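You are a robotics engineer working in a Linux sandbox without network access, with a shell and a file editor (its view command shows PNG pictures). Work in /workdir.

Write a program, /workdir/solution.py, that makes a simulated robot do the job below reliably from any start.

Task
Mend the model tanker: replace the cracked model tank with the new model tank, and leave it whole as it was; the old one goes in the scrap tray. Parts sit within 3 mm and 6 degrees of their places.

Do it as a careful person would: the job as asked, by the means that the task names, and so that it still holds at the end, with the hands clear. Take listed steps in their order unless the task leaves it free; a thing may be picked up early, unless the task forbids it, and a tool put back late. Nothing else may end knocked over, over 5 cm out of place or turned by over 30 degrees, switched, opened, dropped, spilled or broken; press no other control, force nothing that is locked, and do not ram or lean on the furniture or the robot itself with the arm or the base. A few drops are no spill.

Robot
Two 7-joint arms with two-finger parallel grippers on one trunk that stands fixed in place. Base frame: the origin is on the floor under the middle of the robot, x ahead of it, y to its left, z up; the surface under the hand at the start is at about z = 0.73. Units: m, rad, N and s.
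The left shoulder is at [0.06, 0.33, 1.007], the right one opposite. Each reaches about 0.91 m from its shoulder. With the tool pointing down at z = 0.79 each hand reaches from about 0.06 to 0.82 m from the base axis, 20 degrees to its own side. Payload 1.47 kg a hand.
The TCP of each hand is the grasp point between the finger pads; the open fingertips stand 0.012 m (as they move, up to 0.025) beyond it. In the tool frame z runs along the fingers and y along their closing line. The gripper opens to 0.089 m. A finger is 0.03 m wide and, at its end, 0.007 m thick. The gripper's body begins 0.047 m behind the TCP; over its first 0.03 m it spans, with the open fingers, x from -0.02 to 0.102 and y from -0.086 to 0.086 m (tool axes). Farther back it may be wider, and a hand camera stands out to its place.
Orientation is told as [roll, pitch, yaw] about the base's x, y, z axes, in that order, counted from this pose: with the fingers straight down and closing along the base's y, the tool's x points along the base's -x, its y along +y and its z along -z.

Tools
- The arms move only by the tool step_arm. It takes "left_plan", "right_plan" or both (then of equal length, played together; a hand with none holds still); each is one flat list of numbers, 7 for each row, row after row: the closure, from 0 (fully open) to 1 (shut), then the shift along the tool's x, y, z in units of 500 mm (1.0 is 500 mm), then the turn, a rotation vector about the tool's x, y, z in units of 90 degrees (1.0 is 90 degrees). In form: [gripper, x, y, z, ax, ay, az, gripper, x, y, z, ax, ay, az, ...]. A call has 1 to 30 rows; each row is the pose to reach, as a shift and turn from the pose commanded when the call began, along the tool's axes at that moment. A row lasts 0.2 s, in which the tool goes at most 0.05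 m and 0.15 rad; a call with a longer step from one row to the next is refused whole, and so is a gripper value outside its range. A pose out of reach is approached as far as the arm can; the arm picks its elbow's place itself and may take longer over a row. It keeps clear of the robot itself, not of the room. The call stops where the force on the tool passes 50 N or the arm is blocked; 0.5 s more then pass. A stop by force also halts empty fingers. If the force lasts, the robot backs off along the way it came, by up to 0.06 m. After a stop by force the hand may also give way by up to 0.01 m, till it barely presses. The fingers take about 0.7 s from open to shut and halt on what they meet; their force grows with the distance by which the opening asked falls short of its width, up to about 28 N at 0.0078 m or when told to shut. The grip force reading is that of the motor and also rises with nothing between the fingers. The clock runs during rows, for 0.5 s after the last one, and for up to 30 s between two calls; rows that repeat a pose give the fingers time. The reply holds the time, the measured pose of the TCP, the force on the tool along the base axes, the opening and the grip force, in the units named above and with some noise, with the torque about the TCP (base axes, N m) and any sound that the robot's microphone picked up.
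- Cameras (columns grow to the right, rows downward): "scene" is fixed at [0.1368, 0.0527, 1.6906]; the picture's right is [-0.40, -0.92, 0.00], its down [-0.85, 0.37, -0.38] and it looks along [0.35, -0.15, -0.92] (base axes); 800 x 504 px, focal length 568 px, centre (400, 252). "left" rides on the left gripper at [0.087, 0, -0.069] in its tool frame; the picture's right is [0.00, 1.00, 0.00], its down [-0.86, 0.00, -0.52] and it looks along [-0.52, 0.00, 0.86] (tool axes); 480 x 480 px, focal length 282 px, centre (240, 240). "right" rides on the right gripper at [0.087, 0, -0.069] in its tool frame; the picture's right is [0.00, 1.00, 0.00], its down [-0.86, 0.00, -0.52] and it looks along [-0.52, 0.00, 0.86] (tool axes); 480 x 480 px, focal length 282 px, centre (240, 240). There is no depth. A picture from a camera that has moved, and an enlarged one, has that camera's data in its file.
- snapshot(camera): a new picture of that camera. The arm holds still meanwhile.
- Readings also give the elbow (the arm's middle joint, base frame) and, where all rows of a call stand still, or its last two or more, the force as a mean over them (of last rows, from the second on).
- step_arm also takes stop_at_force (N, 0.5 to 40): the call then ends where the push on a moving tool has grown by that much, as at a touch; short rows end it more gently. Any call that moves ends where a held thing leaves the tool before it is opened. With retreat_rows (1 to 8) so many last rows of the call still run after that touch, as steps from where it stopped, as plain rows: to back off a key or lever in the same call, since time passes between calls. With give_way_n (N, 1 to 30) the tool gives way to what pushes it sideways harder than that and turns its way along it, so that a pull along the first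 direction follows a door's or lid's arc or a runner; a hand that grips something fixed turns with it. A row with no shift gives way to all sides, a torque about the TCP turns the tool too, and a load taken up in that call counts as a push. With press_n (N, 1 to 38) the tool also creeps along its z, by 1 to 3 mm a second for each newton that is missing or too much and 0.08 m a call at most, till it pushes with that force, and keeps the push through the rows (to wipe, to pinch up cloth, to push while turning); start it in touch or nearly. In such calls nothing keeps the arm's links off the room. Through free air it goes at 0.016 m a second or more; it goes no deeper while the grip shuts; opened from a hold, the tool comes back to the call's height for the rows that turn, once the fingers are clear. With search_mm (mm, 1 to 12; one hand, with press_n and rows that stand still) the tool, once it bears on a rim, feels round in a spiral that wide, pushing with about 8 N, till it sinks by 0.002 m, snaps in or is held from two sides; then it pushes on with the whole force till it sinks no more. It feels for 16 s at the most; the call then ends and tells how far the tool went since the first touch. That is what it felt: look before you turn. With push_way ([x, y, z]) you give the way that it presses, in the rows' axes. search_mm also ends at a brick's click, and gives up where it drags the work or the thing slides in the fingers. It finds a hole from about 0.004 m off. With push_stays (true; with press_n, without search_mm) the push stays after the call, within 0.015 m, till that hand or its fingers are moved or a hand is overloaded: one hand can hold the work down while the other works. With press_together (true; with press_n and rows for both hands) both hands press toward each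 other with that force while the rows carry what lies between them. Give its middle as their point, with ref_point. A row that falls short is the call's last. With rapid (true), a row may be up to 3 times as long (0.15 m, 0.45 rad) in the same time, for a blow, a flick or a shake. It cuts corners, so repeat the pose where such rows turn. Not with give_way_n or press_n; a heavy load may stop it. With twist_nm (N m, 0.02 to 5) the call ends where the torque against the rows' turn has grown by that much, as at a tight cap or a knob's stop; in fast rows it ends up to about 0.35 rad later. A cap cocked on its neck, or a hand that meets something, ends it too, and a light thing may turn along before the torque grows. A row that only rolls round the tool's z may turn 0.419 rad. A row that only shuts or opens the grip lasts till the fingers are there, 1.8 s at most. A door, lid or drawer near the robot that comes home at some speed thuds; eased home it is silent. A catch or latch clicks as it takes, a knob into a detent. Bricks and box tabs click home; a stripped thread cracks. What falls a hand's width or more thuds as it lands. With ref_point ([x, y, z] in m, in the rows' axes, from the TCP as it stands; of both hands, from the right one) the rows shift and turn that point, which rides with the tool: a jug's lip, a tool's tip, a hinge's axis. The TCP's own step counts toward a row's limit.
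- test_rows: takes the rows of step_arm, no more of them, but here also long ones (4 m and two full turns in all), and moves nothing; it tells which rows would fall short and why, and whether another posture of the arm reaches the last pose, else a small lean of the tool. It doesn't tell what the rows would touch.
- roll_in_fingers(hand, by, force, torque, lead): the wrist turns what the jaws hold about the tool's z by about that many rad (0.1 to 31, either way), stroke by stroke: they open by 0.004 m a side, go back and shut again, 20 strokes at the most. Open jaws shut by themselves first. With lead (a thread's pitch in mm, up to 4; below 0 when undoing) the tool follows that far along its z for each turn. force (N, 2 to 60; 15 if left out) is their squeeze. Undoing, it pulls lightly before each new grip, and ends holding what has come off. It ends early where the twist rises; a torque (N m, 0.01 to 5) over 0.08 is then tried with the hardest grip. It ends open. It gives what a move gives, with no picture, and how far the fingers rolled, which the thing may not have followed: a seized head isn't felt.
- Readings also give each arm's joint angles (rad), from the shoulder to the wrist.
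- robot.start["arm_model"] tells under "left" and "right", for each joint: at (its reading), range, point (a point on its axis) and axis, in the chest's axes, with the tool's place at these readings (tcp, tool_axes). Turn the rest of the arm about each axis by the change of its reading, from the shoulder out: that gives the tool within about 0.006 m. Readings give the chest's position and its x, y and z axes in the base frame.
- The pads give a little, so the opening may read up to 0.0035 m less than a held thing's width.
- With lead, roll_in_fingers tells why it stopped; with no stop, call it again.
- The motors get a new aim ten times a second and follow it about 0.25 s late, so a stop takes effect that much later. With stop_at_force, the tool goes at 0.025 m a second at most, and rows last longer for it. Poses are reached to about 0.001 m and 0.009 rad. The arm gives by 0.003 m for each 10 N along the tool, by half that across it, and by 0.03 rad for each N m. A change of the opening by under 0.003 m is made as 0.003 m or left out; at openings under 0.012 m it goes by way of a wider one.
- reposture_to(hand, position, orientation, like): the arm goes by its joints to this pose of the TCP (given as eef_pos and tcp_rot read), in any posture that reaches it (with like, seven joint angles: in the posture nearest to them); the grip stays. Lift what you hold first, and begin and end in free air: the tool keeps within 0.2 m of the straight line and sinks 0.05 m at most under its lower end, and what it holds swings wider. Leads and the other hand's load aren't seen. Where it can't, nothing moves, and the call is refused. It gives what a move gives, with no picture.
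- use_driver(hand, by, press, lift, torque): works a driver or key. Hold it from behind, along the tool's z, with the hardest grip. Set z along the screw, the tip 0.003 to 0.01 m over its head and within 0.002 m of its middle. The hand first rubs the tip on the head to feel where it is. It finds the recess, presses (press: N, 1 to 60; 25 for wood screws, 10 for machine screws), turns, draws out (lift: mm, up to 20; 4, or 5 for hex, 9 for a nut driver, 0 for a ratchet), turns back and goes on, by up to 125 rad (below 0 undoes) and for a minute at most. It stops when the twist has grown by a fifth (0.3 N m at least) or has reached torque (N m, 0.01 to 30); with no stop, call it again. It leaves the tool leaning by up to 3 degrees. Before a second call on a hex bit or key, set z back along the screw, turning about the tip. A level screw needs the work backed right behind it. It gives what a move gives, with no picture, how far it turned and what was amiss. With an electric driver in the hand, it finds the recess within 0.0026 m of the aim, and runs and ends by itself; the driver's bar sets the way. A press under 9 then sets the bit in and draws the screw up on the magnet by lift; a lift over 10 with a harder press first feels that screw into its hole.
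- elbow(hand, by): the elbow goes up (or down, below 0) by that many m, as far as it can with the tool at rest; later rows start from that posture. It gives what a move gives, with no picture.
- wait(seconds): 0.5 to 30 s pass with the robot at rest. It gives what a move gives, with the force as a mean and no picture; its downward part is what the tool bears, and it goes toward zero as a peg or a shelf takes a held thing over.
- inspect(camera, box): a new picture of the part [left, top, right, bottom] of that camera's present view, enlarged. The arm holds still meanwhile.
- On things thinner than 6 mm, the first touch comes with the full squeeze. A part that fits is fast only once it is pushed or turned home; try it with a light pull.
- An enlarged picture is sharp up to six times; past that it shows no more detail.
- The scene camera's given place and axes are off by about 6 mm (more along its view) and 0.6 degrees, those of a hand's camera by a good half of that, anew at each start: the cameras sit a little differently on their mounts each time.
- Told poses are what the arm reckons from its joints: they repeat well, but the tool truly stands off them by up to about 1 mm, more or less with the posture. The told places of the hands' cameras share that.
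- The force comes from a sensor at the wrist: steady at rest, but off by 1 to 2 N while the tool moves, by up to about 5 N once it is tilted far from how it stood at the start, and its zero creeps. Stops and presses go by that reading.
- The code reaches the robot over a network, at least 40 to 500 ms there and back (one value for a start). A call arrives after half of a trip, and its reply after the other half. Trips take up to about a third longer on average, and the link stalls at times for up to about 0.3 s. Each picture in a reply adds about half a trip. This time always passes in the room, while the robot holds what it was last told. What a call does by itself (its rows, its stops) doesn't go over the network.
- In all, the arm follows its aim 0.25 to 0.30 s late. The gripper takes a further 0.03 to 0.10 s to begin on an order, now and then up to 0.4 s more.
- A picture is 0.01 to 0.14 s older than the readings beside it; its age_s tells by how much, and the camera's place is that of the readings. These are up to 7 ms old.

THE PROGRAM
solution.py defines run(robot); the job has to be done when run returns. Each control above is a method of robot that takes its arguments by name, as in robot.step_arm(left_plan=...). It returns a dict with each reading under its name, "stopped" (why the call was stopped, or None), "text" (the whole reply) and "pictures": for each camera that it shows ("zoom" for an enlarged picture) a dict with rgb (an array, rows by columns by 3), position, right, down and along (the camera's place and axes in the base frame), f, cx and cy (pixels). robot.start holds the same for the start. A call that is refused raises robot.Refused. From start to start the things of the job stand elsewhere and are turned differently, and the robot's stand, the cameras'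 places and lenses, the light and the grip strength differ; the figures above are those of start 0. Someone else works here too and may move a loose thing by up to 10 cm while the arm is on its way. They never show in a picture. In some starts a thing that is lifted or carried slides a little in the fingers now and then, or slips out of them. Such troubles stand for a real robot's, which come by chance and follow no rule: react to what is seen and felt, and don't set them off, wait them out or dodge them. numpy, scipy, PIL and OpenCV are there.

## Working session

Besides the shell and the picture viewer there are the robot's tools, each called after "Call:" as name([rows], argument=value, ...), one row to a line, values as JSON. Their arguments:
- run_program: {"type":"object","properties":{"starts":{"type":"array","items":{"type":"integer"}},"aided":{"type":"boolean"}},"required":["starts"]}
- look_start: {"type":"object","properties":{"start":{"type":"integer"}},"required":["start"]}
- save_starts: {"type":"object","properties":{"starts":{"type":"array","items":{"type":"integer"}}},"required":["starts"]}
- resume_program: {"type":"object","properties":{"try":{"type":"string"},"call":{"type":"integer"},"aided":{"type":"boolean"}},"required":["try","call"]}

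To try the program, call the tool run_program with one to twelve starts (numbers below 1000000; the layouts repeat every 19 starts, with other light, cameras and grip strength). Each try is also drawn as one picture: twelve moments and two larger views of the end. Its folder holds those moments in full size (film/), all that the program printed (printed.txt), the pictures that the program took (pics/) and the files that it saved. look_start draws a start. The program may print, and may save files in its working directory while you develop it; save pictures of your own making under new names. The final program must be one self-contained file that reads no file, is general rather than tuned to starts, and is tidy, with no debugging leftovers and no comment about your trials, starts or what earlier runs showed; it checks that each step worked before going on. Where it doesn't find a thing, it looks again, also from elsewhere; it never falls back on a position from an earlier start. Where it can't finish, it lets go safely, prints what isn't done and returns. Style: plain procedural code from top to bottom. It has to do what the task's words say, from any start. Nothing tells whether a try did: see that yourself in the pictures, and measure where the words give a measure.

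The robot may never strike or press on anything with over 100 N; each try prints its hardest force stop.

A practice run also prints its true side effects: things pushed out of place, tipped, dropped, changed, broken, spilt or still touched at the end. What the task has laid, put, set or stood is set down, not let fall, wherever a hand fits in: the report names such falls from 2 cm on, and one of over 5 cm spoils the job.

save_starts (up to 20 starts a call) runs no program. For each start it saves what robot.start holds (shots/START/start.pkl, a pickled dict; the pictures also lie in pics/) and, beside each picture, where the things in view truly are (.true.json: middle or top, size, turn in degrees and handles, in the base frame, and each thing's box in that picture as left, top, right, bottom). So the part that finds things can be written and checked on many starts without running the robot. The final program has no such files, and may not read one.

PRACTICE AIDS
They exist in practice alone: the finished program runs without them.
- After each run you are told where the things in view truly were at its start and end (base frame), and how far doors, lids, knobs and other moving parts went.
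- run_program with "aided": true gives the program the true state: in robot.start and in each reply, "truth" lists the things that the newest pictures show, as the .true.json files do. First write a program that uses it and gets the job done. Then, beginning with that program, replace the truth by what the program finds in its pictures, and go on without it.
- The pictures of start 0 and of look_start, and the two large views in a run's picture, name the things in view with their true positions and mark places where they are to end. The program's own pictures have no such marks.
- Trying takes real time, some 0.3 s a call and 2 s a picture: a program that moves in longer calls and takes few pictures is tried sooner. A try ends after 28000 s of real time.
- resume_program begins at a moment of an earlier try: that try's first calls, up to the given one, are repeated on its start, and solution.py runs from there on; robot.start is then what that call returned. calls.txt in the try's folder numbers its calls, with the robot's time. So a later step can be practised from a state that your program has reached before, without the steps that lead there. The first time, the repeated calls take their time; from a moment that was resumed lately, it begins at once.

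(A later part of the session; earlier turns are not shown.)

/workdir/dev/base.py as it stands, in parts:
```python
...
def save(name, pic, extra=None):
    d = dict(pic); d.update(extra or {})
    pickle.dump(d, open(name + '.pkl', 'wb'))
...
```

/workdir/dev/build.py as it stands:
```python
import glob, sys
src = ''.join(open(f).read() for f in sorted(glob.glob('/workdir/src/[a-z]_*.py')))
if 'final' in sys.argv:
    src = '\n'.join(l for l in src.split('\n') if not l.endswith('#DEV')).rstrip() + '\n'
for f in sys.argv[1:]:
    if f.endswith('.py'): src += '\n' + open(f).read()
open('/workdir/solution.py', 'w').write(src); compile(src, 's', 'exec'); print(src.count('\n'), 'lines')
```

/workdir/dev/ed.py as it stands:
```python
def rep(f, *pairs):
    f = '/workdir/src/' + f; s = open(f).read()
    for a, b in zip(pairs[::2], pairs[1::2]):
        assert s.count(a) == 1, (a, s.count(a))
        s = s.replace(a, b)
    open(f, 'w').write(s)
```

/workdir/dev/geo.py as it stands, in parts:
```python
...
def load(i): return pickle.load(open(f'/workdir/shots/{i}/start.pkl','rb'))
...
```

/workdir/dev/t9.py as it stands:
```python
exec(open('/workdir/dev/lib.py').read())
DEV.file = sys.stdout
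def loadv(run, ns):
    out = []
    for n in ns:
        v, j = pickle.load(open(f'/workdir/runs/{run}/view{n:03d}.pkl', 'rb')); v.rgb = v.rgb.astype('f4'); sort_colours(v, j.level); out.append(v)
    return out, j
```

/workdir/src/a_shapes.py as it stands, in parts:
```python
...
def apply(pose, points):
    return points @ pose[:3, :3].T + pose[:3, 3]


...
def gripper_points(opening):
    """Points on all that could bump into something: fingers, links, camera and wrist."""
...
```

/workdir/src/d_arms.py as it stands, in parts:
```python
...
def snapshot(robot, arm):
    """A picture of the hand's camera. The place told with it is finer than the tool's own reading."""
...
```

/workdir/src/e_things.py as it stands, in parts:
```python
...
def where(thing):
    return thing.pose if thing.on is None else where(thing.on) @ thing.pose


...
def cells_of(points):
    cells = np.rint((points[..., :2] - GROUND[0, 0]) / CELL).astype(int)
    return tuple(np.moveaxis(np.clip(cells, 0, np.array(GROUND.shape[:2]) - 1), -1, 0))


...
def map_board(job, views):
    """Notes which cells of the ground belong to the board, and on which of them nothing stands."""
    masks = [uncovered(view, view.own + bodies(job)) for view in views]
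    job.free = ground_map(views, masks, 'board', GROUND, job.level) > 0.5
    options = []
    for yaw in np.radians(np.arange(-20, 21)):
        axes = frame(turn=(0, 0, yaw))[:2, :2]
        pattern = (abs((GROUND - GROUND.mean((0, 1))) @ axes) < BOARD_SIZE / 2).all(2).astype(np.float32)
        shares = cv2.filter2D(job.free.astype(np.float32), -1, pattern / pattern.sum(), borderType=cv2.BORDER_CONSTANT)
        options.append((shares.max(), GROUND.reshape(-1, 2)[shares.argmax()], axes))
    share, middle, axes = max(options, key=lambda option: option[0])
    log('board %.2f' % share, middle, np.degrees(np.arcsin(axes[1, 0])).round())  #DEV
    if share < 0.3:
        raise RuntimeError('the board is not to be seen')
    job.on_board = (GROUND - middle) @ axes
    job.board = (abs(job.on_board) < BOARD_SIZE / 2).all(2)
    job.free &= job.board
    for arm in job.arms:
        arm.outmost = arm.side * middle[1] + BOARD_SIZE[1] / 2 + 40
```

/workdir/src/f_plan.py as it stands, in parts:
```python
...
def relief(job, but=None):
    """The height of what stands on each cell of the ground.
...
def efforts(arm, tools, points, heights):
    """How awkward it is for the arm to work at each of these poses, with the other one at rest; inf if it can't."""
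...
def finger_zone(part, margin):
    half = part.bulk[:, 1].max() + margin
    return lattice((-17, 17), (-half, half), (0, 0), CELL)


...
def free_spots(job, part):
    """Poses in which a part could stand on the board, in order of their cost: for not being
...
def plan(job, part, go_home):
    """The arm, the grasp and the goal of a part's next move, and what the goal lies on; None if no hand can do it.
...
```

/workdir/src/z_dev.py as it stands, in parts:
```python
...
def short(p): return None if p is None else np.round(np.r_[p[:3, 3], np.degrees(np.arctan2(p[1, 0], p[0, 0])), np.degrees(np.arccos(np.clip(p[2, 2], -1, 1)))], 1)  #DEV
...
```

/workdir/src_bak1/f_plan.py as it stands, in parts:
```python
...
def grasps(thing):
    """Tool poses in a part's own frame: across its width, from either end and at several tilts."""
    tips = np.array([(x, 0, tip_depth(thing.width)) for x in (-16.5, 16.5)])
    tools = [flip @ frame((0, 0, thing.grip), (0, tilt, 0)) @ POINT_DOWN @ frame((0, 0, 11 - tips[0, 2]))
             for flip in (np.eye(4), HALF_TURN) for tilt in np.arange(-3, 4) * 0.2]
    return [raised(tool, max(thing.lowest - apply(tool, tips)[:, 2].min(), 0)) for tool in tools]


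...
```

View /workdir/v/a.png

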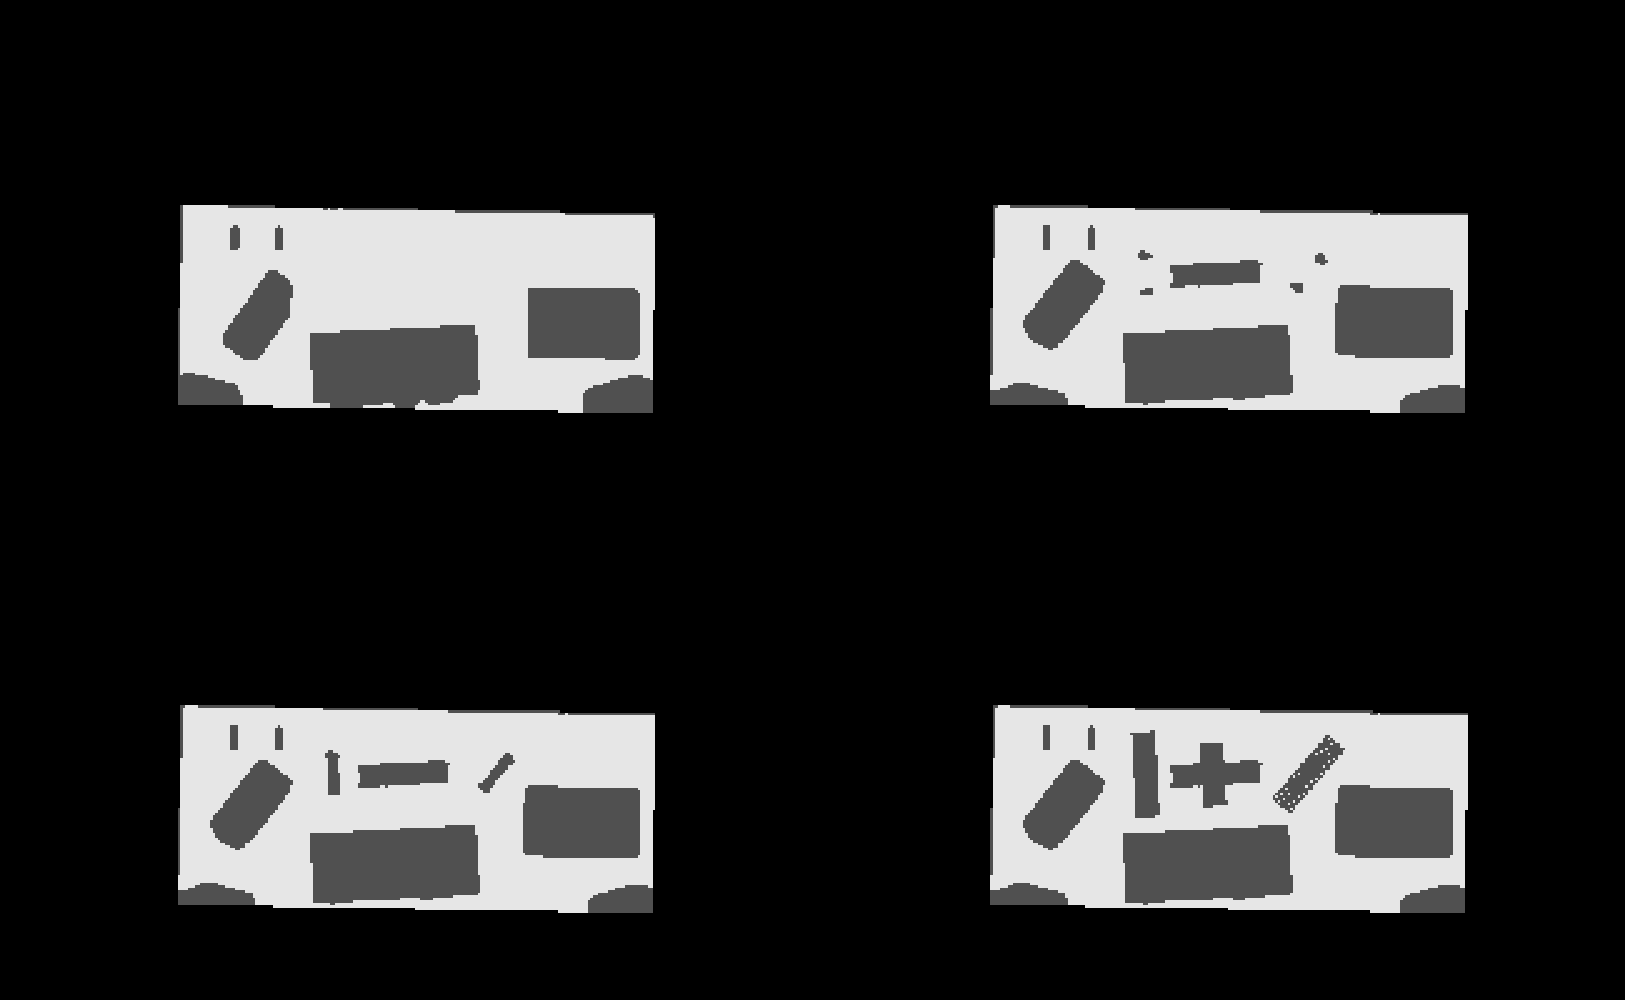

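```bash
cd /workdir && cat > /tmp/e.py <<'E'
exec(open('dev/ed.py').read())
rep('e_things.py',
'''"""Notes which cells of the ground belong to the board, and on which of them nothing stands."""''',
'''"""Notes which cells of the ground belong to the board, and on which of them nothing unknown stands."""''',
"    job.free &= job.board\n",
"    job.free = job.board & (job.free | (cv2.dilate(relief(job), np.ones((7, 7), np.uint8)) > job.level + 1))\n")
E
python /tmp/e.py; python dev/build.py; cat > /tmp/q.py <<'E'
exec(open('/workdir/dev/t9.py').read())
vs, job = loadv('032_start38', [26, 27, 32])
part = job.tanks[1]; arm = job.arms[0]
map_board(job, vs[:2])
print(plan(job, part, True) is None)
sp = free_spots(job, part)
from collections import Counter
print(Counter(round(short(p)[4]) for c, p in sp))
free = job.free & (relief(job, part) < job.level + 1)
ims = [(x * 150 + job.board * 80).astype('u1')[::-1, ::-1] for x in (job.free, free)]
cv2.imwrite('v/a.png', cv2.resize(np.hstack(ims[:2]), None, fx=2.5, fy=2.5, interpolation=0))
E
python /tmp/q.py
```

```text
1696 lines
   0.0 board 0.45 [504. -22.] 0.0
   0.0 plan new tank 31.8 left tilt 0.01 0.48 w 59 c 8 cam 1.0 to [464.  238.  744.8 138.2  24.1] None stretch [353, 411]
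False
Counter({90: 336, 24: 50, 0: 28, 180: 28})
```

View /workdir/v/a.png

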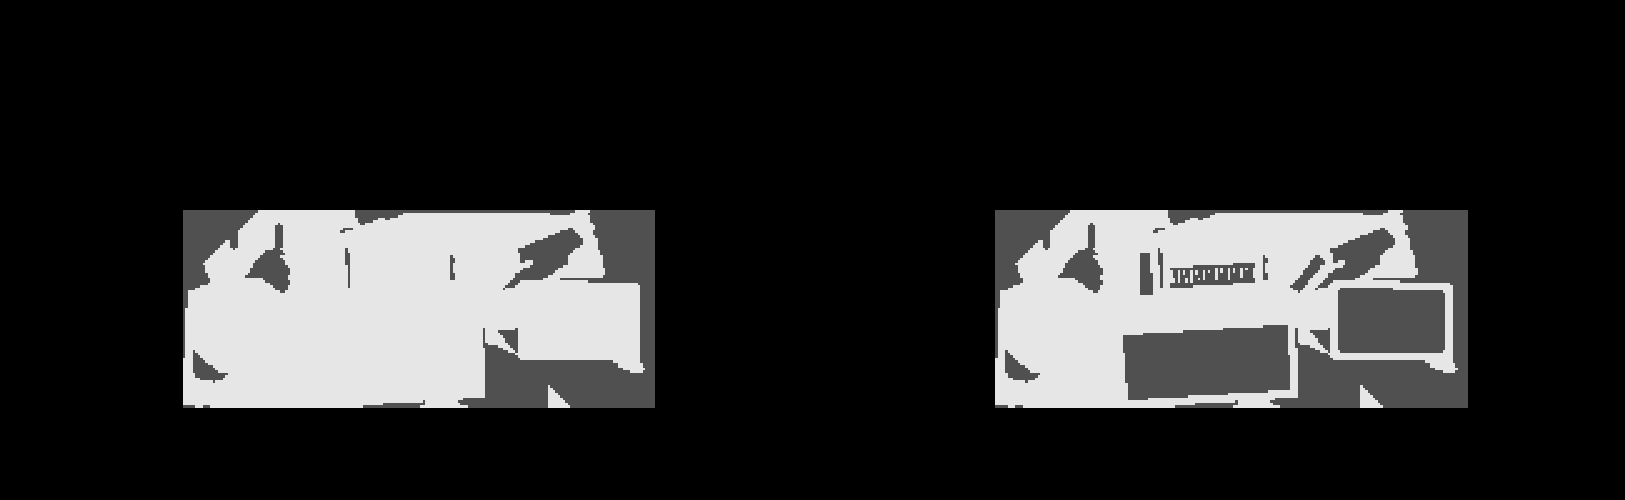

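```bash
cd /workdir && echo "DROPS, DROP_P = 2, dict(tank=1)" > dev/o_tank.py && python dev/build.py dev/o_tank.py
```

```text
1698 lines
```

Call:
run_program(starts=[38,35,40,41,42,43], aided=true)

```text
start 38: the program crashed; ended at 225 s after 105 calls; force stops 0; side effects: tank old is still touched; picture: runs/033_start38/film.png
truly, at the start (base frame, m): model tanker chassis middle [0.42, 0.02, 0.79], turned -87.0 degrees; new model tank middle [0.499, 0.227, 0.765], turned -35.0 degrees; tanker ladder middle [0.421, 0.002, 0.842], turned -87.0 degrees; model tank strap middle [0.419, 0.038, 0.814], turned -87.0 degrees; model tank strap middle [0.423, -0.034, 0.814], turned -87.0 degrees; cracked model tank middle [0.421, 0.002, 0.81], turned -87.0 degrees; scrap tin top [0.486, -0.278, 0.743], turned -91.0 degrees; scrap tray middle [0.486, -0.278, 0.751], turned -91.0 degrees; tanker project board middle [0.501, -0.019, 0.739], turned -91.0 degrees
truly, at the end (base frame, m): model tanker chassis middle [0.419, 0.019, 0.79], turned -87.0 degrees; new model tank middle [0.499, 0.227, 0.765], turned -35.0 degrees; tanker ladder middle [0.561, -0.001, 0.744], turned -87.0 degrees; model tank strap middle [0.56, 0.119, 0.769], turned -87.0 degrees; model tank strap middle [0.572, -0.16, 0.769], turned 45.0 degrees; cracked model tank middle [0.491, -0.13, 0.826], turned -154.0 degrees; scrap tin top [0.486, -0.279, 0.743], turned -91.0 degrees; tanker project board middle [0.501, -0.019, 0.739], turned -91.0 degrees; scrap tray middle [0.486, -0.279, 0.751], turned -91.0 degrees; tanker leaflet middle [0.85, -0.056, 0.863], turned -91.0 degrees
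Trouble: the cracked tank slipped out of the fingers
Traceback (most recent call last):
  File "solution.py", line 1637, in run
    pick_up(job, part, go_home)
    ~~~~~~~^^^^^^^^^^^^^^^^^^^^
  File "solution.py", line 1462, in pick_up
    look(job, arm)
    ~~~~^^^^^^^^^^
  File "solution.py", line 994, in look
    measure_hold(view)
    ~~~~~~~~~~~~^^^^^^
  File "solution.py", line 980, in measure_hold
    first, second = np.eye(3)[across == 0]
    ^^^^^^^^^^^^^
ValueError: not enough values to unpack (expected 2, got 1)

start 35: the program ran to its end; ended at 2581 s after 918 calls; force stops 0; side effects: none; picture: runs/033_start35/film.png
truly, at the start (base frame, m): model tanker chassis middle [0.491, -0.029, 0.79], turned -72.0 degrees; new model tank middle [0.513, 0.266, 0.765], turned 133.0 degrees; tanker ladder middle [0.497, -0.046, 0.842], turned -72.0 degrees; model tank strap middle [0.486, -0.011, 0.814], turned -72.0 degrees; model tank strap middle [0.508, -0.08, 0.814], turned -72.0 degrees; cracked model tank middle [0.497, -0.046, 0.81], turned -72.0 degrees; scrap tin top [0.507, -0.307, 0.743], turned -89.0 degrees; scrap tray middle [0.507, -0.307, 0.751], turned -89.0 degrees; tanker project board middle [0.511, -0.047, 0.739], turned -89.0 degrees
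truly, at the end (base frame, m): model tanker chassis middle [0.49, -0.024, 0.79], turned -71.0 degrees; new model tank middle [0.513, 0.266, 0.765], turned 133.0 degrees; tanker ladder middle [0.583, 0.069, 0.744], turned -73.0 degrees; model tank strap middle [0.441, 0.142, 0.769], turned -72.0 degrees; model tank strap middle [0.603, -0.265, 0.746], turned -6.0 degrees; cracked model tank middle [0.514, -0.3, 0.769], turned 82.0 degrees; scrap tin top [0.516, -0.301, 0.743], turned -98.0 degrees; scrap tray middle [0.516, -0.301, 0.751], turned -98.0 degrees; tanker project board middle [0.511, -0.047, 0.739], turned -89.0 degrees
Trouble: the cracked tank slipped out of the fingers
Trouble: the cracked tank does not keep its place
Trouble: the cracked tank does not keep its place
Trouble: the cracked tank does not keep its place
Trouble: the cracked tank does not keep its place
Trouble: the cracked tank does not keep its place
Trouble: the cracked tank does not keep its place
Trouble: the cracked tank does not keep its place
Trouble: the cracked tank slipped out of the fingers
Trouble: the cracked tank does not keep its place
Trouble: the right hand fell short of its aim
Trouble: the rear strap is not where it was
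Not in place: new tank, front strap, rear strap, ladder

start 40: the program ran to its end; ended at 1518 s after 485 calls; force stops 0; side effects: tank old broken; tank old was dropped, not set down; picture: runs/033_start40/film.png
truly, at the start (base frame, m): model tanker chassis middle [0.593, 0.032, 0.79], turned -91.0 degrees; new model tank middle [0.586, 0.315, 0.765], turned 75.0 degrees; tanker ladder middle [0.593, 0.014, 0.842], turned -91.0 degrees; model tank strap middle [0.594, 0.05, 0.814], turned -91.0 degrees; model tank strap middle [0.592, -0.022, 0.814], turned -91.0 degrees; cracked model tank middle [0.593, 0.014, 0.81], turned -91.0 degrees; scrap tin top [0.505, -0.23, 0.743], turned -91.0 degrees; scrap tray middle [0.505, -0.23, 0.751], turned -91.0 degrees; tanker project board middle [0.519, 0.03, 0.739], turned -91.0 degrees
truly, at the end (base frame, m): model tanker chassis middle [0.595, 0.032, 0.79], turned -91.0 degrees; new model tank middle [0.586, 0.315, 0.765], turned 75.0 degrees; tanker ladder middle [0.464, 0.022, 0.744], turned -91.0 degrees; model tank strap middle [0.464, -0.098, 0.769], turned 89.0 degrees; model tank strap middle [0.464, 0.191, 0.769], turned -1.0 degrees; cracked model tank middle [-8.232, 9.061, -60.004], turned 127.0 degrees; scrap tin top [0.505, -0.23, 0.743], turned -91.0 degrees; scrap tray middle [0.505, -0.23, 0.751], turned -91.0 degrees
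Trouble: the cracked tank slipped out of the fingers
Trouble: not found: cracked tank
Trouble: not found: cracked tank
Trouble: not found: cracked tank
Trouble: not found: cracked tank
Trouble: not found: cracked tank
Trouble: not found: cracked tank
Trouble: not found: cracked tank
Trouble: not found: cracked tank
Trouble: not found: cracked tank
Trouble: not found: cracked tank
Trouble: not found: cracked tank
Not in place: cracked tank, new tank, front strap, rear strap, ladder

start 41: the program ran to its end; ended at 259 s after 119 calls; force stops 0; side effects: none; picture: runs/033_start41/film.png
truly, at the start (base frame, m): model tanker chassis middle [0.458, 0.048, 0.79], turned -100.0 degrees; new model tank middle [0.6, 0.156, 0.765], turned 47.0 degrees; tanker ladder middle [0.455, 0.031, 0.842], turned -100.0 degrees; model tank strap middle [0.461, 0.066, 0.814], turned -100.0 degrees; model tank strap middle [0.449, -0.005, 0.814], turned -100.0 degrees; cracked model tank middle [0.455, 0.031, 0.81], turned -100.0 degrees; scrap tin top [0.588, -0.032, 0.743], turned 97.0 degrees; scrap tray middle [0.588, -0.032, 0.751], turned 97.0 degrees; tanker project board middle [0.51, 0.068, 0.739], turned -97.0 degrees
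truly, at the end (base frame, m): model tanker chassis middle [0.457, 0.049, 0.79], turned -100.0 degrees; new model tank middle [0.6, 0.156, 0.765], turned 47.0 degrees; tanker ladder middle [0.463, -0.17, 0.744], turned 170.0 degrees; model tank strap middle [0.513, 0.286, 0.769], turned -100.0 degrees; model tank strap middle [0.583, -0.219, 0.769], turned -10.0 degrees; cracked model tank middle [0.513, -0.028, 0.777], turned -94.0 degrees; scrap tin top [0.588, -0.032, 0.743], turned 97.0 degrees; scrap tray middle [0.588, -0.032, 0.751], turned 97.0 degrees
Trouble: the cracked tank slipped out of the fingers
Trouble: the left hand fell short of its aim
Trouble: the left hand fell short of its aim
Trouble: the left hand fell short of its aim
Trouble: the left hand fell short of its aim
Trouble: the left hand fell short of its aim
Trouble: the left hand fell short of its aim
Trouble: the left hand fell short of its aim
Trouble: the left hand fell short of its aim
Trouble: the left hand fell short of its aim
Trouble: the left hand fell short of its aim
Trouble: the left hand fell short of its aim
Not in place: cracked tank, new tank, front strap, rear strap, ladder

start 42: the program ran to its end; ended at 876 s after 383 calls; force stops 0; side effects: none; picture: runs/033_start42/film.png
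truly, at the start (base frame, m): model tanker chassis middle [0.463, -0.029, 0.79], turned -96.0 degrees; new model tank middle [0.489, 0.172, 0.765], turned -20.0 degrees; tanker ladder middle [0.461, -0.047, 0.842], turned -96.0 degrees; model tank strap middle [0.465, -0.011, 0.814], turned -96.0 degrees; model tank strap middle [0.457, -0.082, 0.814], turned -96.0 degrees; cracked model tank middle [0.461, -0.047, 0.81], turned -96.0 degrees; scrap tin top [0.485, -0.316, 0.743], turned -93.0 degrees; scrap tray middle [0.485, -0.316, 0.751], turned -93.0 degrees; tanker project board middle [0.508, -0.057, 0.739], turned -93.0 degrees
truly, at the end (base frame, m): model tanker chassis middle [0.463, -0.028, 0.79], turned -96.0 degrees; new model tank middle [0.461, -0.046, 0.81], turned -96.0 degrees; tanker ladder middle [0.461, -0.045, 0.842], turned -96.0 degrees; model tank strap middle [0.464, -0.01, 0.814], turned -96.0 degrees; model tank strap middle [0.457, -0.081, 0.814], turned -96.0 degrees; cracked model tank middle [0.487, -0.316, 0.769], turned 88.0 degrees; scrap tin top [0.485, -0.316, 0.743], turned -93.0 degrees; scrap tray middle [0.485, -0.316, 0.751], turned -93.0 degrees; tanker project board middle [0.508, -0.057, 0.739], turned -93.0 degrees; tanker leaflet middle [0.835, -0.045, 0.863], turned -98.0 degrees
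Trouble: the cracked tank slipped out of the fingers
Trouble: the cracked tank slipped out of the fingers
Trouble: the fingers did not close on the cracked tank
Trouble: the cracked tank is not to be seen after the push
Trouble: the fingers did not close on the cracked tank
The tanker is mended.

start 43: the program ran to its end; ended at 1070 s after 444 calls; force stops 0; side effects: none; picture: runs/033_start43/film.png
truly, at the start (base frame, m): model tanker chassis middle [0.477, 0.152, 0.79], turned -92.0 degrees; new model tank middle [0.58, -0.039, 0.765], turned 164.0 degrees; tanker ladder middle [0.476, 0.134, 0.842], turned -92.0 degrees; model tank strap middle [0.477, 0.17, 0.814], turned -92.0 degrees; model tank strap middle [0.475, 0.098, 0.814], turned -92.0 degrees; cracked model tank middle [0.476, 0.134, 0.81], turned -92.0 degrees; scrap tin top [0.535, -0.249, 0.743], turned -92.0 degrees; scrap tray middle [0.535, -0.249, 0.751], turned -92.0 degrees; tanker project board middle [0.555, 0.011, 0.739], turned -92.0 degrees
truly, at the end (base frame, m): model tanker chassis middle [0.476, 0.152, 0.79], turned -92.0 degrees; new model tank middle [0.476, 0.134, 0.81], turned -92.0 degrees; tanker ladder middle [0.476, 0.133, 0.842], turned -92.0 degrees; model tank strap middle [0.477, 0.17, 0.814], turned -92.0 degrees; model tank strap middle [0.475, 0.098, 0.814], turned -92.0 degrees; cracked model tank middle [0.536, -0.246, 0.769], turned -92.0 degrees; scrap tray middle [0.535, -0.249, 0.751], turned -92.0 degrees; tanker project board middle [0.555, 0.011, 0.739], turned -92.0 degrees; tanker leaflet middle [0.892, 0.109, 0.863], turned -75.0 degrees
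Trouble: the cracked tank slipped out of the fingers
Trouble: the cracked tank is not to be seen after the push
Trouble: the new tank slipped out of the fingers
The tanker is mended.
```

```bash
cd /workdir && grep -v judge runs/033_start41/log.txt | awk '$1>=160 && $1<=245' | cut -c1-260 | tail -42; dev/sum.sh 033_start35 | cut -c1-200 | head -70
```

```text
 168.2 view 18 c83
 168.2 view 19 c84
 168.2 board 0.67 [512.  70.] -6.0
 168.2 locate chassis 0.64 [453.   34.4 736.7 -99.6   0.1] ERR [-1.   3.1 -1.9] yaw 0.4 tilt 0
 168.2 locate scrap tray 0.52 [589.3 -29.3 738.3 -82.9   0. ] ERR [ 1.3  2.7 -0.7] yaw 0.1 tilt 0
 168.2 locate new tank 0.66 [ 598.3  155.2  738.9 -132.6    0. ] ERR [-1.7 -0.8  0.6] yaw 0.4 tilt 0
 168.2 locate front strap 0.98 [511.9 285.2 738.3 -99.8   0. ] ERR [-1.1 -0.8 -1. ] yaw 0.2 tilt 0
 168.2 locate rear strap 0.82 [ 584.8 -217.5  738.3   -9.6    0. ] ERR [ 1.8  1.5 -1. ] yaw 0.4 tilt 0
 168.2 locate ladder 0.93 [ 463.7 -169.1  738.4  170.2    0. ] ERR [ 0.7  0.9 -0.7] yaw 0.2 tilt 0
 176.6       c85 left [ 330.1  399.8 1056.7] off [ 0.1 -0.2 -0.3] F [-0.2, 0.0, -0.1] open 88.8 elb 0.2951 q3 -0.00  
 182.2       c86 right [574.4 -60.9 945.9] off [-0.5 -0.7  0.1] F [-0.8, 0.1, -0.3] open 88.8 elb -0.249 q3 -0.00  
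 184.3       c87 right [587.6 -30.6 918.2] off [-0.4 -0.6 -0.1] F [-0.8, 0.6, 0.4] open 88.8 elb -0.231 q3 -0.08  
 184.3 view 20 c88
 187.8       c89 right [587.8 -30.6 918.3] off [-0.2 -0.6 -0. ] F [-0.9, 0.4, -0.1] open 88.8 elb -0.25 q3 0.16  
 187.8 view 21 c90
 191.5       c91 right [587.6 -30.7 917.7] off [-0.4 -0.7 -0.6] F [-1.1, 0.2, -0.2] open 88.8 elb -0.2721 q3 0.42  
 191.5 view 22 c92
 195.0       c93 right [587.4 -30.6 918.4] off [-0.6 -0.6  0.1] F [-1.0, 0.7, -0.4] open 88.8 elb -0.2949 q3 0.68  
 195.0 view 23 c94
 195.0    merits [0.8  0.79 0.78 0.78 0.77 0.77 0.77 0.77 0.76 0.75]
 195.0 locate cracked tank 0.74 [495.5 -21.8 757.7 -93.6  45.3] ERR [ 0.8  1.1 -0.5] yaw 0.4 tilt 44
 209.8       c95 right [586.9 -30.3 938.2] off [-1.2 -0.3 -0.1] F [-0.3, 0.2, -0.4] open 88.8 elb -0.2941 q3 0.68  
 214.1       c96 right [ 499.7 -310.1 1060.3] off [-0.3 -0.1  0.3] F [-0.6, 0.1, -0.2] open 88.8 elb -0.3281 q3 0.04  
 216.6       c97 right [497.  -21.2 918.7] off [1.  0.8 0.4] F [-0.8, 0.7, -0.3] open 88.8 elb -0.274 q3 0.32  
 216.6 view 24 c98
 220.1       c99 right [496.1 -22.9 918. ] off [ 0.1 -0.9 -0.3] F [-0.5, 0.3, -0.3] open 88.8 elb -0.284 q3 0.48  
 220.1 view 25 c100
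 224.0       c101 right [495.4 -22.1 918.3] off [-0.6 -0.1 -0. ] F [-0.7, 0.8, -0.1] open 88.8 elb -0.2964 q3 0.68  
 224.0 view 26 c102
 227.5       c103 right [495.5 -22.7 918.4] off [-0.5 -0.7  0.1] F [-0.7, 0.1, -0.2] open 88.8 elb -0.319 q3 0.94  
 227.5 view 27 c104
 227.5    merits [0.89 0.88 0.88 0.87 0.87 0.87 0.86 0.86 0.85 0.85]
 227.5 locate cracked tank 0.69 [496.5 -21.7 757.3 -93.5  44.3] ERR [ 1.4  1.3 -0.6] yaw 0.5 tilt 44
 227.5 board 0.67 [512.  70.] -6.0
 227.5 ==== cracked tank True
 227.5 plan cracked tank 14.0 left tilt 0.74 0.39 w 54 c 5 cam -1.0 to [589.3 -29.3 742.3 -82.9   0. ] scrap tray stretch [625, 492]
 234.8       c105 right [495.6 -22.1 938.3] off [-0.6  0.  -0. ] F [-1.0, 0.2, 0.0] open 88.8 elb -0.3179 q3 0.95  
 239.0       c106 right [ 499.8 -309.8 1060. ] off [-0.2  0.2  0. ] F [-1.0, 0.5, 0.2] open 88.8 elb -0.3261 q3 0.10  
 243.7       c107 left [559.5  22.5 848.5] off [-9.8 14.4  6.6] F [-0.3, -0.2, -0.4] open 72.1 elb 0.2251 q3 0.47  
 243.7 TROUBLE the left hand fell short of its aim
 244.6       c108 left [560.7  22.8 850.3] off [ 11.2 -30.1 -43.8] F [-0.4, 0.0, -0.2] open 72.1 elb 0.226 q3 0.47  
 244.6 TROUBLE the left hand fell short of its aim
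== 033_start35

 18.0 ladder False L.0 L.0 st-0.8 pk 
 59.2 rear strap False R.0 <pop> p4.5:-0.5 p9:-0.4 R.0 st-1.4 pk 
 93.1 front strap False L.0 <pop> <snap> p4.5:-5.7 BR p6:-11.4 <pop> p10:0.6 p14:0.4 L.0 st-1.3 pk 
 150.9 cracked tank True R.0 R.0 !! the cracked tank slipped out of the fingers 
 250.6 cracked tank True 
 250.6 push cracked tank right [ 581.5 -112.7 786.8 15. 180. ] [ 10.87 -40.57 0. ] dragged [ 10.5 -40.37 0.27] F [-0.3, 0.8, 0.0] 
 291.0 push cracked tank right [ 646. -222.9 791. -135. 151.4] [-36.77 36.77 0. ] dragged [-36.33 35.91 0.89] F [1.8, -2.7, 1.0] 
 335.9 push cracked tank right [ 586.9 -111.7 787.3 -0. 180. ] [ 0. -42. 0.] dragged [ -0.01 -41.19 0.38] F [-0.2, 0.9, 0.7] 
 377.1 push cracked tank right [ 594.9 -241.7 787.2 90. 180. ] [ 0. 52. 0.] dragged [ 0.8 50.18 0.95] F [1.6, -4.5, 0.6] 
 418.9 push cracked tank right [ 587. -104.5 787.4 -0. 180. ] [ 0. -42. 0.] dragged [ -0.24 -42.16 0.68] F [-0.1, 0.3, 0.4] !! the cracked tank does not keep its place {rear s0.01} 
 508.3 cracked tank True 
 508.3 push cracked tank right [ 670.9 -131.5 787.4 120. 180. ] [-45.03 -26. 0. ] dragged [-44.73 -25.63 0.27] F [0.3, -0.4, -0.2] 
 551.6 push cracked tank right [ 470.9 -213.9 787.3 15. 180. ] [50.23 13.46 0. ] dragged [50.18 14.87 0.19] F [0.1, -0.4, -0.5] 
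 592.2 push cracked tank right [ 668.5 -228.4 787.3 150. 180. ] [-45.03 26. 0. ] dragged [-45.52 26.52 0.12] F [1.0, -0.8, -0.3] 
 629.0 push cracked tank right [623.4 -98.4 775.2 -30. 180. ] [-26. -45.03 0. ] dragged [-26.32 -44.87 0.51] F [0.2, 0.7, 0.5] 
 670.7 push cracked tank right [ 522.7 -248.7 787.8 135. 180. ] [36.77 36.77 0. ] dragged [35.94 38.02 0.01] F [-0.5, -0.9, -0.6] !! the cracked tank does not keep its place 
 731.9 cracked tank True 
 731.9 push cracked tank right [ 658.3 -115.4 790. 135. 180. ] [-29.7 -29.7 0. ] dragged [-30.16 -29.53 0.04] F [0.8, 0.3, -0.1] 
 771.6 push cracked tank right [ 664.6 -242. 775.3 135. 180. ] [-36.77 36.77 0. ] dragged [-37.25 37.94 0.85] F [0.5, -0.7, -0.6] 
 813.5 push cracked tank right [ 656.9 -104.9 787.2 135. 180. ] [-36.77 -36.77 0. ] dragged [-36.56 -36.25 0.99] F [0.3, 0.3, 0.7] 
 857.5 push cracked tank right [ 667.5 -159.8 787.2 105. 180. ] [-40.57 -10.87 0. ] dragged [-40.92 -10.49 -0.48] F [0.5, -0.2, -0.4] 
 908.2 push cracked tank right [ 468.7 -194.3 787.2 -0. 180. ] [52. 0. 0.] dragged [51.56 0.27 0.4 ] F [0.4, -0.2, -0.7] !! the cracked tank does not keep its place 
 969.3 cracked tank True 
 969.3 push cracked tank right [ 581.5 -239.7 787.4 -15. 180. ] [10.87 40.57 0. ] dragged [11.04 39. -0.03] F [0.4, -0.9, -0.4] 
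 1004.2 push cracked tank right [ 645.2 -112.7 787.2 -45. 180. ] [-29.7 -29.7 0. ] dragged [-29.98 -29.15 -0.18] F [0.4, 0.0, 0.0] 
 1040.6 push cracked tank right [ 499. -180.4 787.1 90. 180. ] [52. 0. 0.] dragged [51.14 -0.12 -0.15] F [0.4, -0.2, -0.7] 
 1082.9 push cracked tank right [ 656. -241.8 787.2 120. 180. ] [-26. 45.03 0. ] dragged [-26.4 45.81 -0.15] F [0.8, -0.5, -0.7] 
 1118.9 push cracked tank right [ 666.4 -101.8 787.3 135. 180. ] [-29.7 -29.7 0. ] dragged [-28.84 -28.14 1.45] F [1.0, 0.4, -0.2] !! the cracked tank does not keep its place 
 1189.4 cracked tank True R.0 
 1200.4 push cracked tank right [ 657.2 -123.3 787.9 135. 180. ] [-29.7 -29.7 0. ] dragged [-29.86 -29.97 0.02] F [0.9, 0.4, -0.3] 
 1236.3 push cracked tank right [ 631.9 -243.3 786.8 120. 180. ] [-21. 36.37 0. ] dragged [-21.21 36.75 0.16] F [0.5, -0.5, -0.4] 
 1278.8 push cracked tank right [ 646. -112.9 787.1 135. 180. ] [-29.7 -29.7 0. ] dragged [-30.29 -29.73 -0.48] F [0.5, 0.2, -0.4] 
 1321.5 push cracked tank right [ 498.8 -181.1 787.2 90. 180. ] [52. 0. 0.] dragged [51.76 -0.16 -0.04] F [0.7, 0.1, -0.6] !! the cracked tank does not keep its place 
 1384.4 cracked tank True 
 1384.4 push cracked tank right [ 676.1 -236.3 787.3 -135. 180. ] [-29.7 29.7 0. ] dragged [-29.38 30.21 0.22] F [1.3, -0.7, -0.2] 
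 1422.2 push cracked tank right [ 674.1 -108.5 787.1 135. 180. ] [-36.77 -36.77 0. ] dragged [-37.73 -36.55 -0.12] F [0.6, 0.3, 0.6] 
 1467.1 push cracked tank right [ 676.1 -233.5 787.2 150. 180. ] [-45.03 26. 0. ] dragged [-46.23 26.35 0.27] F [1.2, -0.4, -0.4] 
 1511.4 push cracked tank right [ 667.2 -126.2 787.1 120. 180. ] [-45.03 -26. 0. ] dragged [-45.38 -25.49 -0.76] F [1.3, -0.3, -0.2] 
 1554.9 push cracked tank right [ 469.7 -211.3 787.4 15. 180. ] [50.23 13.46 0. ] dragged [50.02 13.79 0.42] F [0.6, -0.3, 0.1] !! the cracked tank does not keep its place 
 1617.5 cracked tank True 
 1617.5 push cracked tank right [ 657. -219.8 787.4 -120. 180. ] [-36.37 21. 0. ] dragged [-36.73 21.85 0.15] F [1.6, -0.7, 0.8] 
 1655.4 push cracked tank right [ 498. -165.8 786.8 90. 180. ] [52. 0. 0.] dragged [52.23 0.52 0.14] F [1.0, -0.2, 0.3] 
 1699.0 push cracked tank right [ 665.9 -213. 787.4 135. 180. ] [-29.7 29.7 0. ] dragged [-29.6 29.89 0.98] F [2.2, -1.2, 1.3] 
 1741.8 push cracked tank right [ 651.4 -74.1 787.5 -120. 180. ] [-26. -45.03 0. ] dragged [-26.5 -44.99 -0.25] F [1.2, 0.0, 0.5] 
 1790.4 push cracked tank right [ 669.5 -104.9 787.5 135. 180. ] [-36.77 -36.77 0. ] dragged [-36.57 -37.45 0.22] F [1.4, -0.6, 0.0] !! the cracked tank does not keep its place 
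 1870.1 cracked tank True 
 1870.1 push cracked tank right [ 517.6 -248.5 775.7 45. 180. ] [36.77 36.77 0. ] dragged [36.66 36.71 -0. ] F [0.8, -1.9, -0.1] 
 1907.4 push cracked tank right [ 611.1 -120.8 789.1 150. 180. ] [-21. -36.37 0. ] dragged [-22.12 -35.83 0.18] F [2.6, 0.7, 0.7] R.4w49c18 R.4w49c18 st-2.7 pk 
 1996.0 cracked tank True R.5w49c8 R.9w49c8 R.5w49c8 R.5w49c8 !! the cracked tank slipped out of the fingers 
 2096.4 cracked tank True 
 2096.4 push cracked tank left [ 372.4 48.3 787.3 -165. 180. ] [ 13.46 -50.23 0. ] dragged [ 12.96 -50.68 -0.23] F [0.9, 1.3, -0.4] 
 2143.3 push cracked tank left [ 384.7 8.9 787. -165. 180. ] [ 13.46 -50.23 0. ] dragged [ 12.89 -50.6 -0.14] F [0.8, 1.3, -0.1] 
 2191.8 push cracked tank left [424.8 -22.8 787.3 -90. 180. ] [ 0. -52. 0.] dragged [ -0.05 -52.1 0.09] F [1.2, 1.0, 0.0] 
 2239.0 push cracked tank right [447.4 -72.6 787.2 165. 180. ] [-13.46 -50.23 0. ] dragged [-13.75 -50.55 -0.18] F [1.4, -0.3, -0.4] 
 2276.2 push cracked tank right [ 435.7 -121.4 786.9 165. 180. ] [-10.87 -40.57 0. ] dragged [-10.46 -40.38 0.06] F [2.2, -0.6, 0.2] !! the cracked tank does not keep its place 
 2340.8 cracked tank True 
 2340.8 push cracked tank right [ 386.5 -276.2 792.1 -15. 151.4] [10.87 40.57 0. ] dragged [11.68 40.47 0.09] F [0.8, -0.9, -0.2] 
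 2378.2 push cracked tank right [ 414.1 -273.3 791.2 -0. 151.4] [ 0. 42. 0.] dragged [-0.31 42.76 -0.05] F [1.0, -0.9, -0.6] 
 2420.7 push cracked tank right [ 441.6 -265.4 775.3 105. 180. ] [-13.46 50.23 0. ] dragged [-13.88 50.47 0.04] F [1.3, -1.0, -0.3] R.9w49c8 R.9w49c8 st-2.4 pk 
 2506.3 cracked tank True R.9w54c5 !! the right hand fell short of its aim {rear s0.48} 
 2526.1 cracked tank True R.9 R.9 st-3.3 OK 0.8 2.3 -1.1 
 2567.5 rear strap False R.0 {rear s0.14} {rear s0.25} !! the rear strap is not where it was END GAVE UP
```

```bash
cd /workdir && python - <<'E'
import pickle, numpy as np
st = pickle.load(open('shots/3/start.pkl','rb'))
m = st['arm_model']['left']
for k, v in m.items(): print(k, np.round(v, 3).tolist())
E
grep "locate cracked tank\|view\|==== " runs/033_start35/log.txt | awk '$1>=240 && $1<=1300' | cut -c1-150 | grep -B1 "locate" | grep -v "^--" | head -50
```

```text
at [0.668, -0.345, -0.265, 2.102, -0.09, 1.374, -2.705]
range [[-3.054, 3.054], [-2.025, 2.059], [-3.054, 3.054], [-0.052, 3.159], [-3.054, 3.054], [-1.658, 3.107], [-3.054, 3.054]]
point [[0.06, 0.33, 0.0], [0.06, 0.33, 0.0], [-0.018, 0.391, 0.276], [0.028, 0.373, 0.293], [0.349, 0.231, 0.302], [0.349, 0.231, 0.302], [0.418, 0.199, 0.205]]
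axis [[0.0, 0.0, -1.0], [0.62, 0.785, 0.0], [0.266, -0.21, -0.941], [0.405, 0.91, -0.088], [-0.889, 0.414, 0.195], [0.422, 0.906, -0.0], [-0.0, 0.0, 1.0]]
 250.6 view 27 c123
 250.6 locate cracked tank 0.75 [ 583.9 -142.4  748.5 -142.9   51.6] ERR [ 0.5 -1.1 -0.9] yaw 0.1 tilt 51
 291.0 view 31 c138
 291.0 locate cracked tank 0.87 [ 596.7 -165.   748.9 -150.7   52.3] ERR [ 0.  -0.4 -0.7] yaw 0.3 tilt 51
 335.9 view 35 c152
 335.9 locate cracked tank 0.78 [ 581.1 -141.2  749.1 -156.8   52. ] ERR [ 0.5 -0.5 -0.5] yaw 0.2 tilt 51
 377.1 view 39 c165
 377.1 locate cracked tank 0.77 [ 594.9 -167.3  752.5 -174.8   61.8] ERR [ 0.1 -0.7 -1.9] yaw 0.2 tilt 62
 418.9 view 43 c179
 418.9 locate cracked tank 0.86 [ 582.7 -132.8  749.3 -161.2   52.1] ERR [ 0.5 -0.7 -0.3] yaw -0.2 tilt 52
 459.3 view 47 c192
 459.3 locate cracked tank 0.85 [ 592.1 -157.7  749.3 -168.    52.4] ERR [ 0.6 -1.4 -0.4] yaw 0.0 tilt 51
 483.5 view 49 c198
 483.5 locate cracked tank 0.68 [ 591.7 -156.7  749.3 -168.    52.3] ERR [ 0.2 -0.3 -0.4] yaw 0.0 tilt 51
 551.6 view 57 c222
 551.6 locate cracked tank 0.82 [ 554.4 -172.3  749.2 -176.9   52.3] ERR [-0.4 -1.4 -0.5] yaw 0.1 tilt 51
 592.2 view 61 c235
 592.2 locate cracked tank 0.87 [ 593.5 -166.1  748.9 -173.    51.5] ERR [ 0.1 -0.9 -0.5] yaw 0.0 tilt 51
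 629.0 view 65 c249
 629.0 locate cracked tank 0.84 [ 581.  -147.4  748.9 -164.8   51.7] ERR [ 0.6 -0.6 -0.6] yaw 0.2 tilt 51
 670.7 view 69 c263
 670.7 locate cracked tank 0.85 [ 583.1 -168.6  749.7 -173.5   52.4] ERR [ 0.5 -0.6  0. ] yaw 0.5 tilt 51
 712.3 view 73 c277
 712.3 locate cracked tank 0.86 [ 610.6 -145.3  748.9 -176.9   51.8] ERR [-0.3 -1.2 -0.6] yaw 0.1 tilt 51
 731.9 view 75 c283
 731.9 locate cracked tank 0.55 [ 610.2 -145.   751.7 -176.8   51.7] ERR [-0.6 -1.   2.2] yaw 0.2 tilt 51
 771.6 view 79 c298
 771.6 locate cracked tank 0.88 [ 607.5 -162.9  748.8  176.8   51.3] ERR [ 0.4 -0.7 -0.5] yaw -0.2 tilt 51
 813.5 view 83 c312
 813.5 locate cracked tank 0.79 [ 599.7 -142.5  749.1 -173.7   52.3] ERR [ 0.1 -0.5 -0.6] yaw 0.3 tilt 51
 857.5 view 87 c326
 857.5 locate cracked tank 0.83 [ 593.7 -161.5  748.4  178.6   50.4] ERR [ 0.2 -1.1 -0.5] yaw -0.4 tilt 51
 908.2 view 91 c342
 908.2 locate cracked tank 0.86 [ 552.1 -174.9  749.1 -179.1   52.2] ERR [-0.5 -1.  -0.6] yaw -0.1 tilt 51
 949.7 view 95 c355
 949.7 locate cracked tank 0.85 [ 595.6 -176.   748.9  179.1   51.4] ERR [ 0.3 -0.9 -0.5] yaw 0.1 tilt 51
 969.3 view 97 c361
 969.3 locate cracked tank 0.68 [ 596.  -174.9  749.   179.1   51.4] ERR [ 0.7  0.2 -0.3] yaw 0.1 tilt 51
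1004.2 view 101 c375
1004.2 locate cracked tank 0.82 [ 597.8 -141.8  749.4 -178.1   53.3] ERR [ 0.4 -1.2 -1.6] yaw -0.1 tilt 55
1040.6 view 105 c389
1040.6 locate cracked tank 0.85 [ 584.9 -161.5  748.7  175.9   51.3] ERR [-0.5 -1.3 -0.6] yaw -0.1 tilt 51
1082.9 view 109 c403
1082.9 locate cracked tank 0.88 [ 625.1 -164.4  748.6  177.2   51.1] ERR [ 0.1 -1.2 -0.6] yaw 0.2 tilt 51
1118.9 view 113 c417
1118.9 locate cracked tank 0.85 [ 616.3 -132.1  749.4 -173.5   52.6] ERR [-0.3 -1.2 -0.4] yaw 0.5 tilt 52
1163.1 view 117 c431
1163.1 locate cracked tank 0.86 [ 614.2 -149.4  748.6  178.1   51.5] ERR [-0.4 -1.3 -0.7] yaw 0.1 tilt 51
1189.4 view 119 c437
1189.4 locate cracked tank 0.65 [ 613.4 -171.   743.   178.1    0.3] ERR [-0.6 -2.1  3.7] yaw 0.1 tilt 51Traceback (most recent call last):
  File "<stdin>", line 4, in <module>
    return _wrapfunc(a, 'round', decimals=decimals, out=out)
    return _wrapit(obj, method, *args, **kwds)
    result = getattr(arr, method)(*args, **kwds)
numpy._core._exceptions._UFuncOutputCastingError: Cannot cast ufunc 'multiply' output from dtype('float64') to dtype('bool') with casting rule 'same_kind'
```

```bash
cd /workdir && cat > /tmp/q.py <<'E'
exec(open('/workdir/dev/t9.py').read())
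from collections import Counter
ims = []
for n in (28, 58, 92):
    vs, job = loadv('033_start35', [n])
    part = job.tanks[0]; arm = job.arms[1]
    print(short(part.pose), plan(job, part, True) is None)
    sp = free_spots(job, part)
    print(Counter(round(short(p)[4]) for c, p in sp))
    h = relief(job, part)
    tools = np.array([g.tool for g in part.grasps]); points = np.array([gripper_points(g.opening) for g in part.grasps])
    e = np.array([efforts(a, where(part) @ tools, points, h) for a in job.arms])
    print([(r, part.grasps[c].width, round(e[r, c], 1)) for r, c in np.argwhere(np.isfinite(e))][:20])
    free = job.free & (h < job.level + 1)
    for other in job.parts:
        if other is not part and other.found and other.on is None:
            free[cells_of(apply(other.pose, finger_zone(other, 35)))] = False
    im = (free * 150 + job.board * 80).astype('u1'); im[cells_of(apply(part.pose, part.bulk))] = 255
    ims.append(im[::-1, ::-1][80:180, 50:280])
cv2.imwrite('v/a.png', cv2.resize(np.vstack(ims), None, fx=3, fy=3, interpolation=0))
E
python /tmp/q.py
```

```text
[ 592.3 -174.7  748.7 -142.9   51.6] True
Counter({90: 106, 0: 6, 180: 6, 24: 2})
[]
[ 594.6 -160.4  749.3 -176.9   52.3] True
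Counter({90: 112, 0: 6, 180: 6, 24: 2})
[(np.int64(1), 58.6, np.float64(0.5)), (np.int64(1), 58.6, np.float64(0.5)), (np.int64(1), 58.6, np.float64(0.5)), (np.int64(1), 58.6, np.float64(0.0)), (np.int64(1), 58.6, np.float64(0.0)), (np.int64(1), 58.6, np.float64(0.0)), (np.int64(1), 58.6, np.float64(0.4)), (np.int64(1), 58.6, np.float64(0.4)), (np.int64(1), 58.6, np.float64(0.4))]
[ 593.4 -174.7  749.4 -179.1   52.2] True
Counter({90: 112, 0: 6, 180: 6, 24: 2})
[(np.int64(1), 58.6, np.float64(1.8)), (np.int64(1), 58.6, np.float64(0.5)), (np.int64(1), 58.6, np.float64(0.5)), (np.int64(1), 58.6, np.float64(0.5)), (np.int64(1), 58.6, np.float64(0.0)), (np.int64(1), 58.6, np.float64(0.0)), (np.int64(1), 58.6, np.float64(0.0)), (np.int64(1), 58.6, np.float64(0.5)), (np.int64(1), 58.6, np.float64(0.5)), (np.int64(1), 58.6, np.float64(0.5)), (np.int64(1), 58.6, np.float64(1.8))]
```

View /workdir/v/a.png

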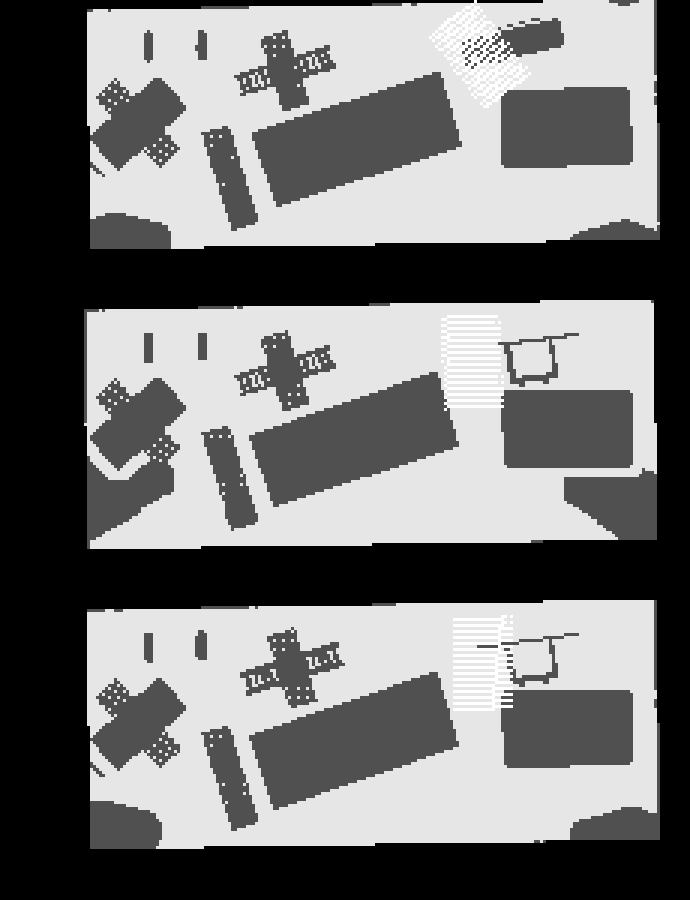

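```bash
cd /workdir && cat > solution.py <<'E'
import numpy as np
from PIL import Image
def run(robot):
    print(robot.start['text'][:1500])
    p = robot.snapshot(camera='scene')['pictures']['scene']
    Image.fromarray(p['rgb']).save('a.png')
    for v in ((0, 0, -.1), (.1, 0, 0), (0, .1, 0), (0, -.1, 0)):
        print(v, robot.test_rows(left_plan=[0.2, *v, 0, 0, 0])['text'][:600])
E
```

```text
(no output)
```

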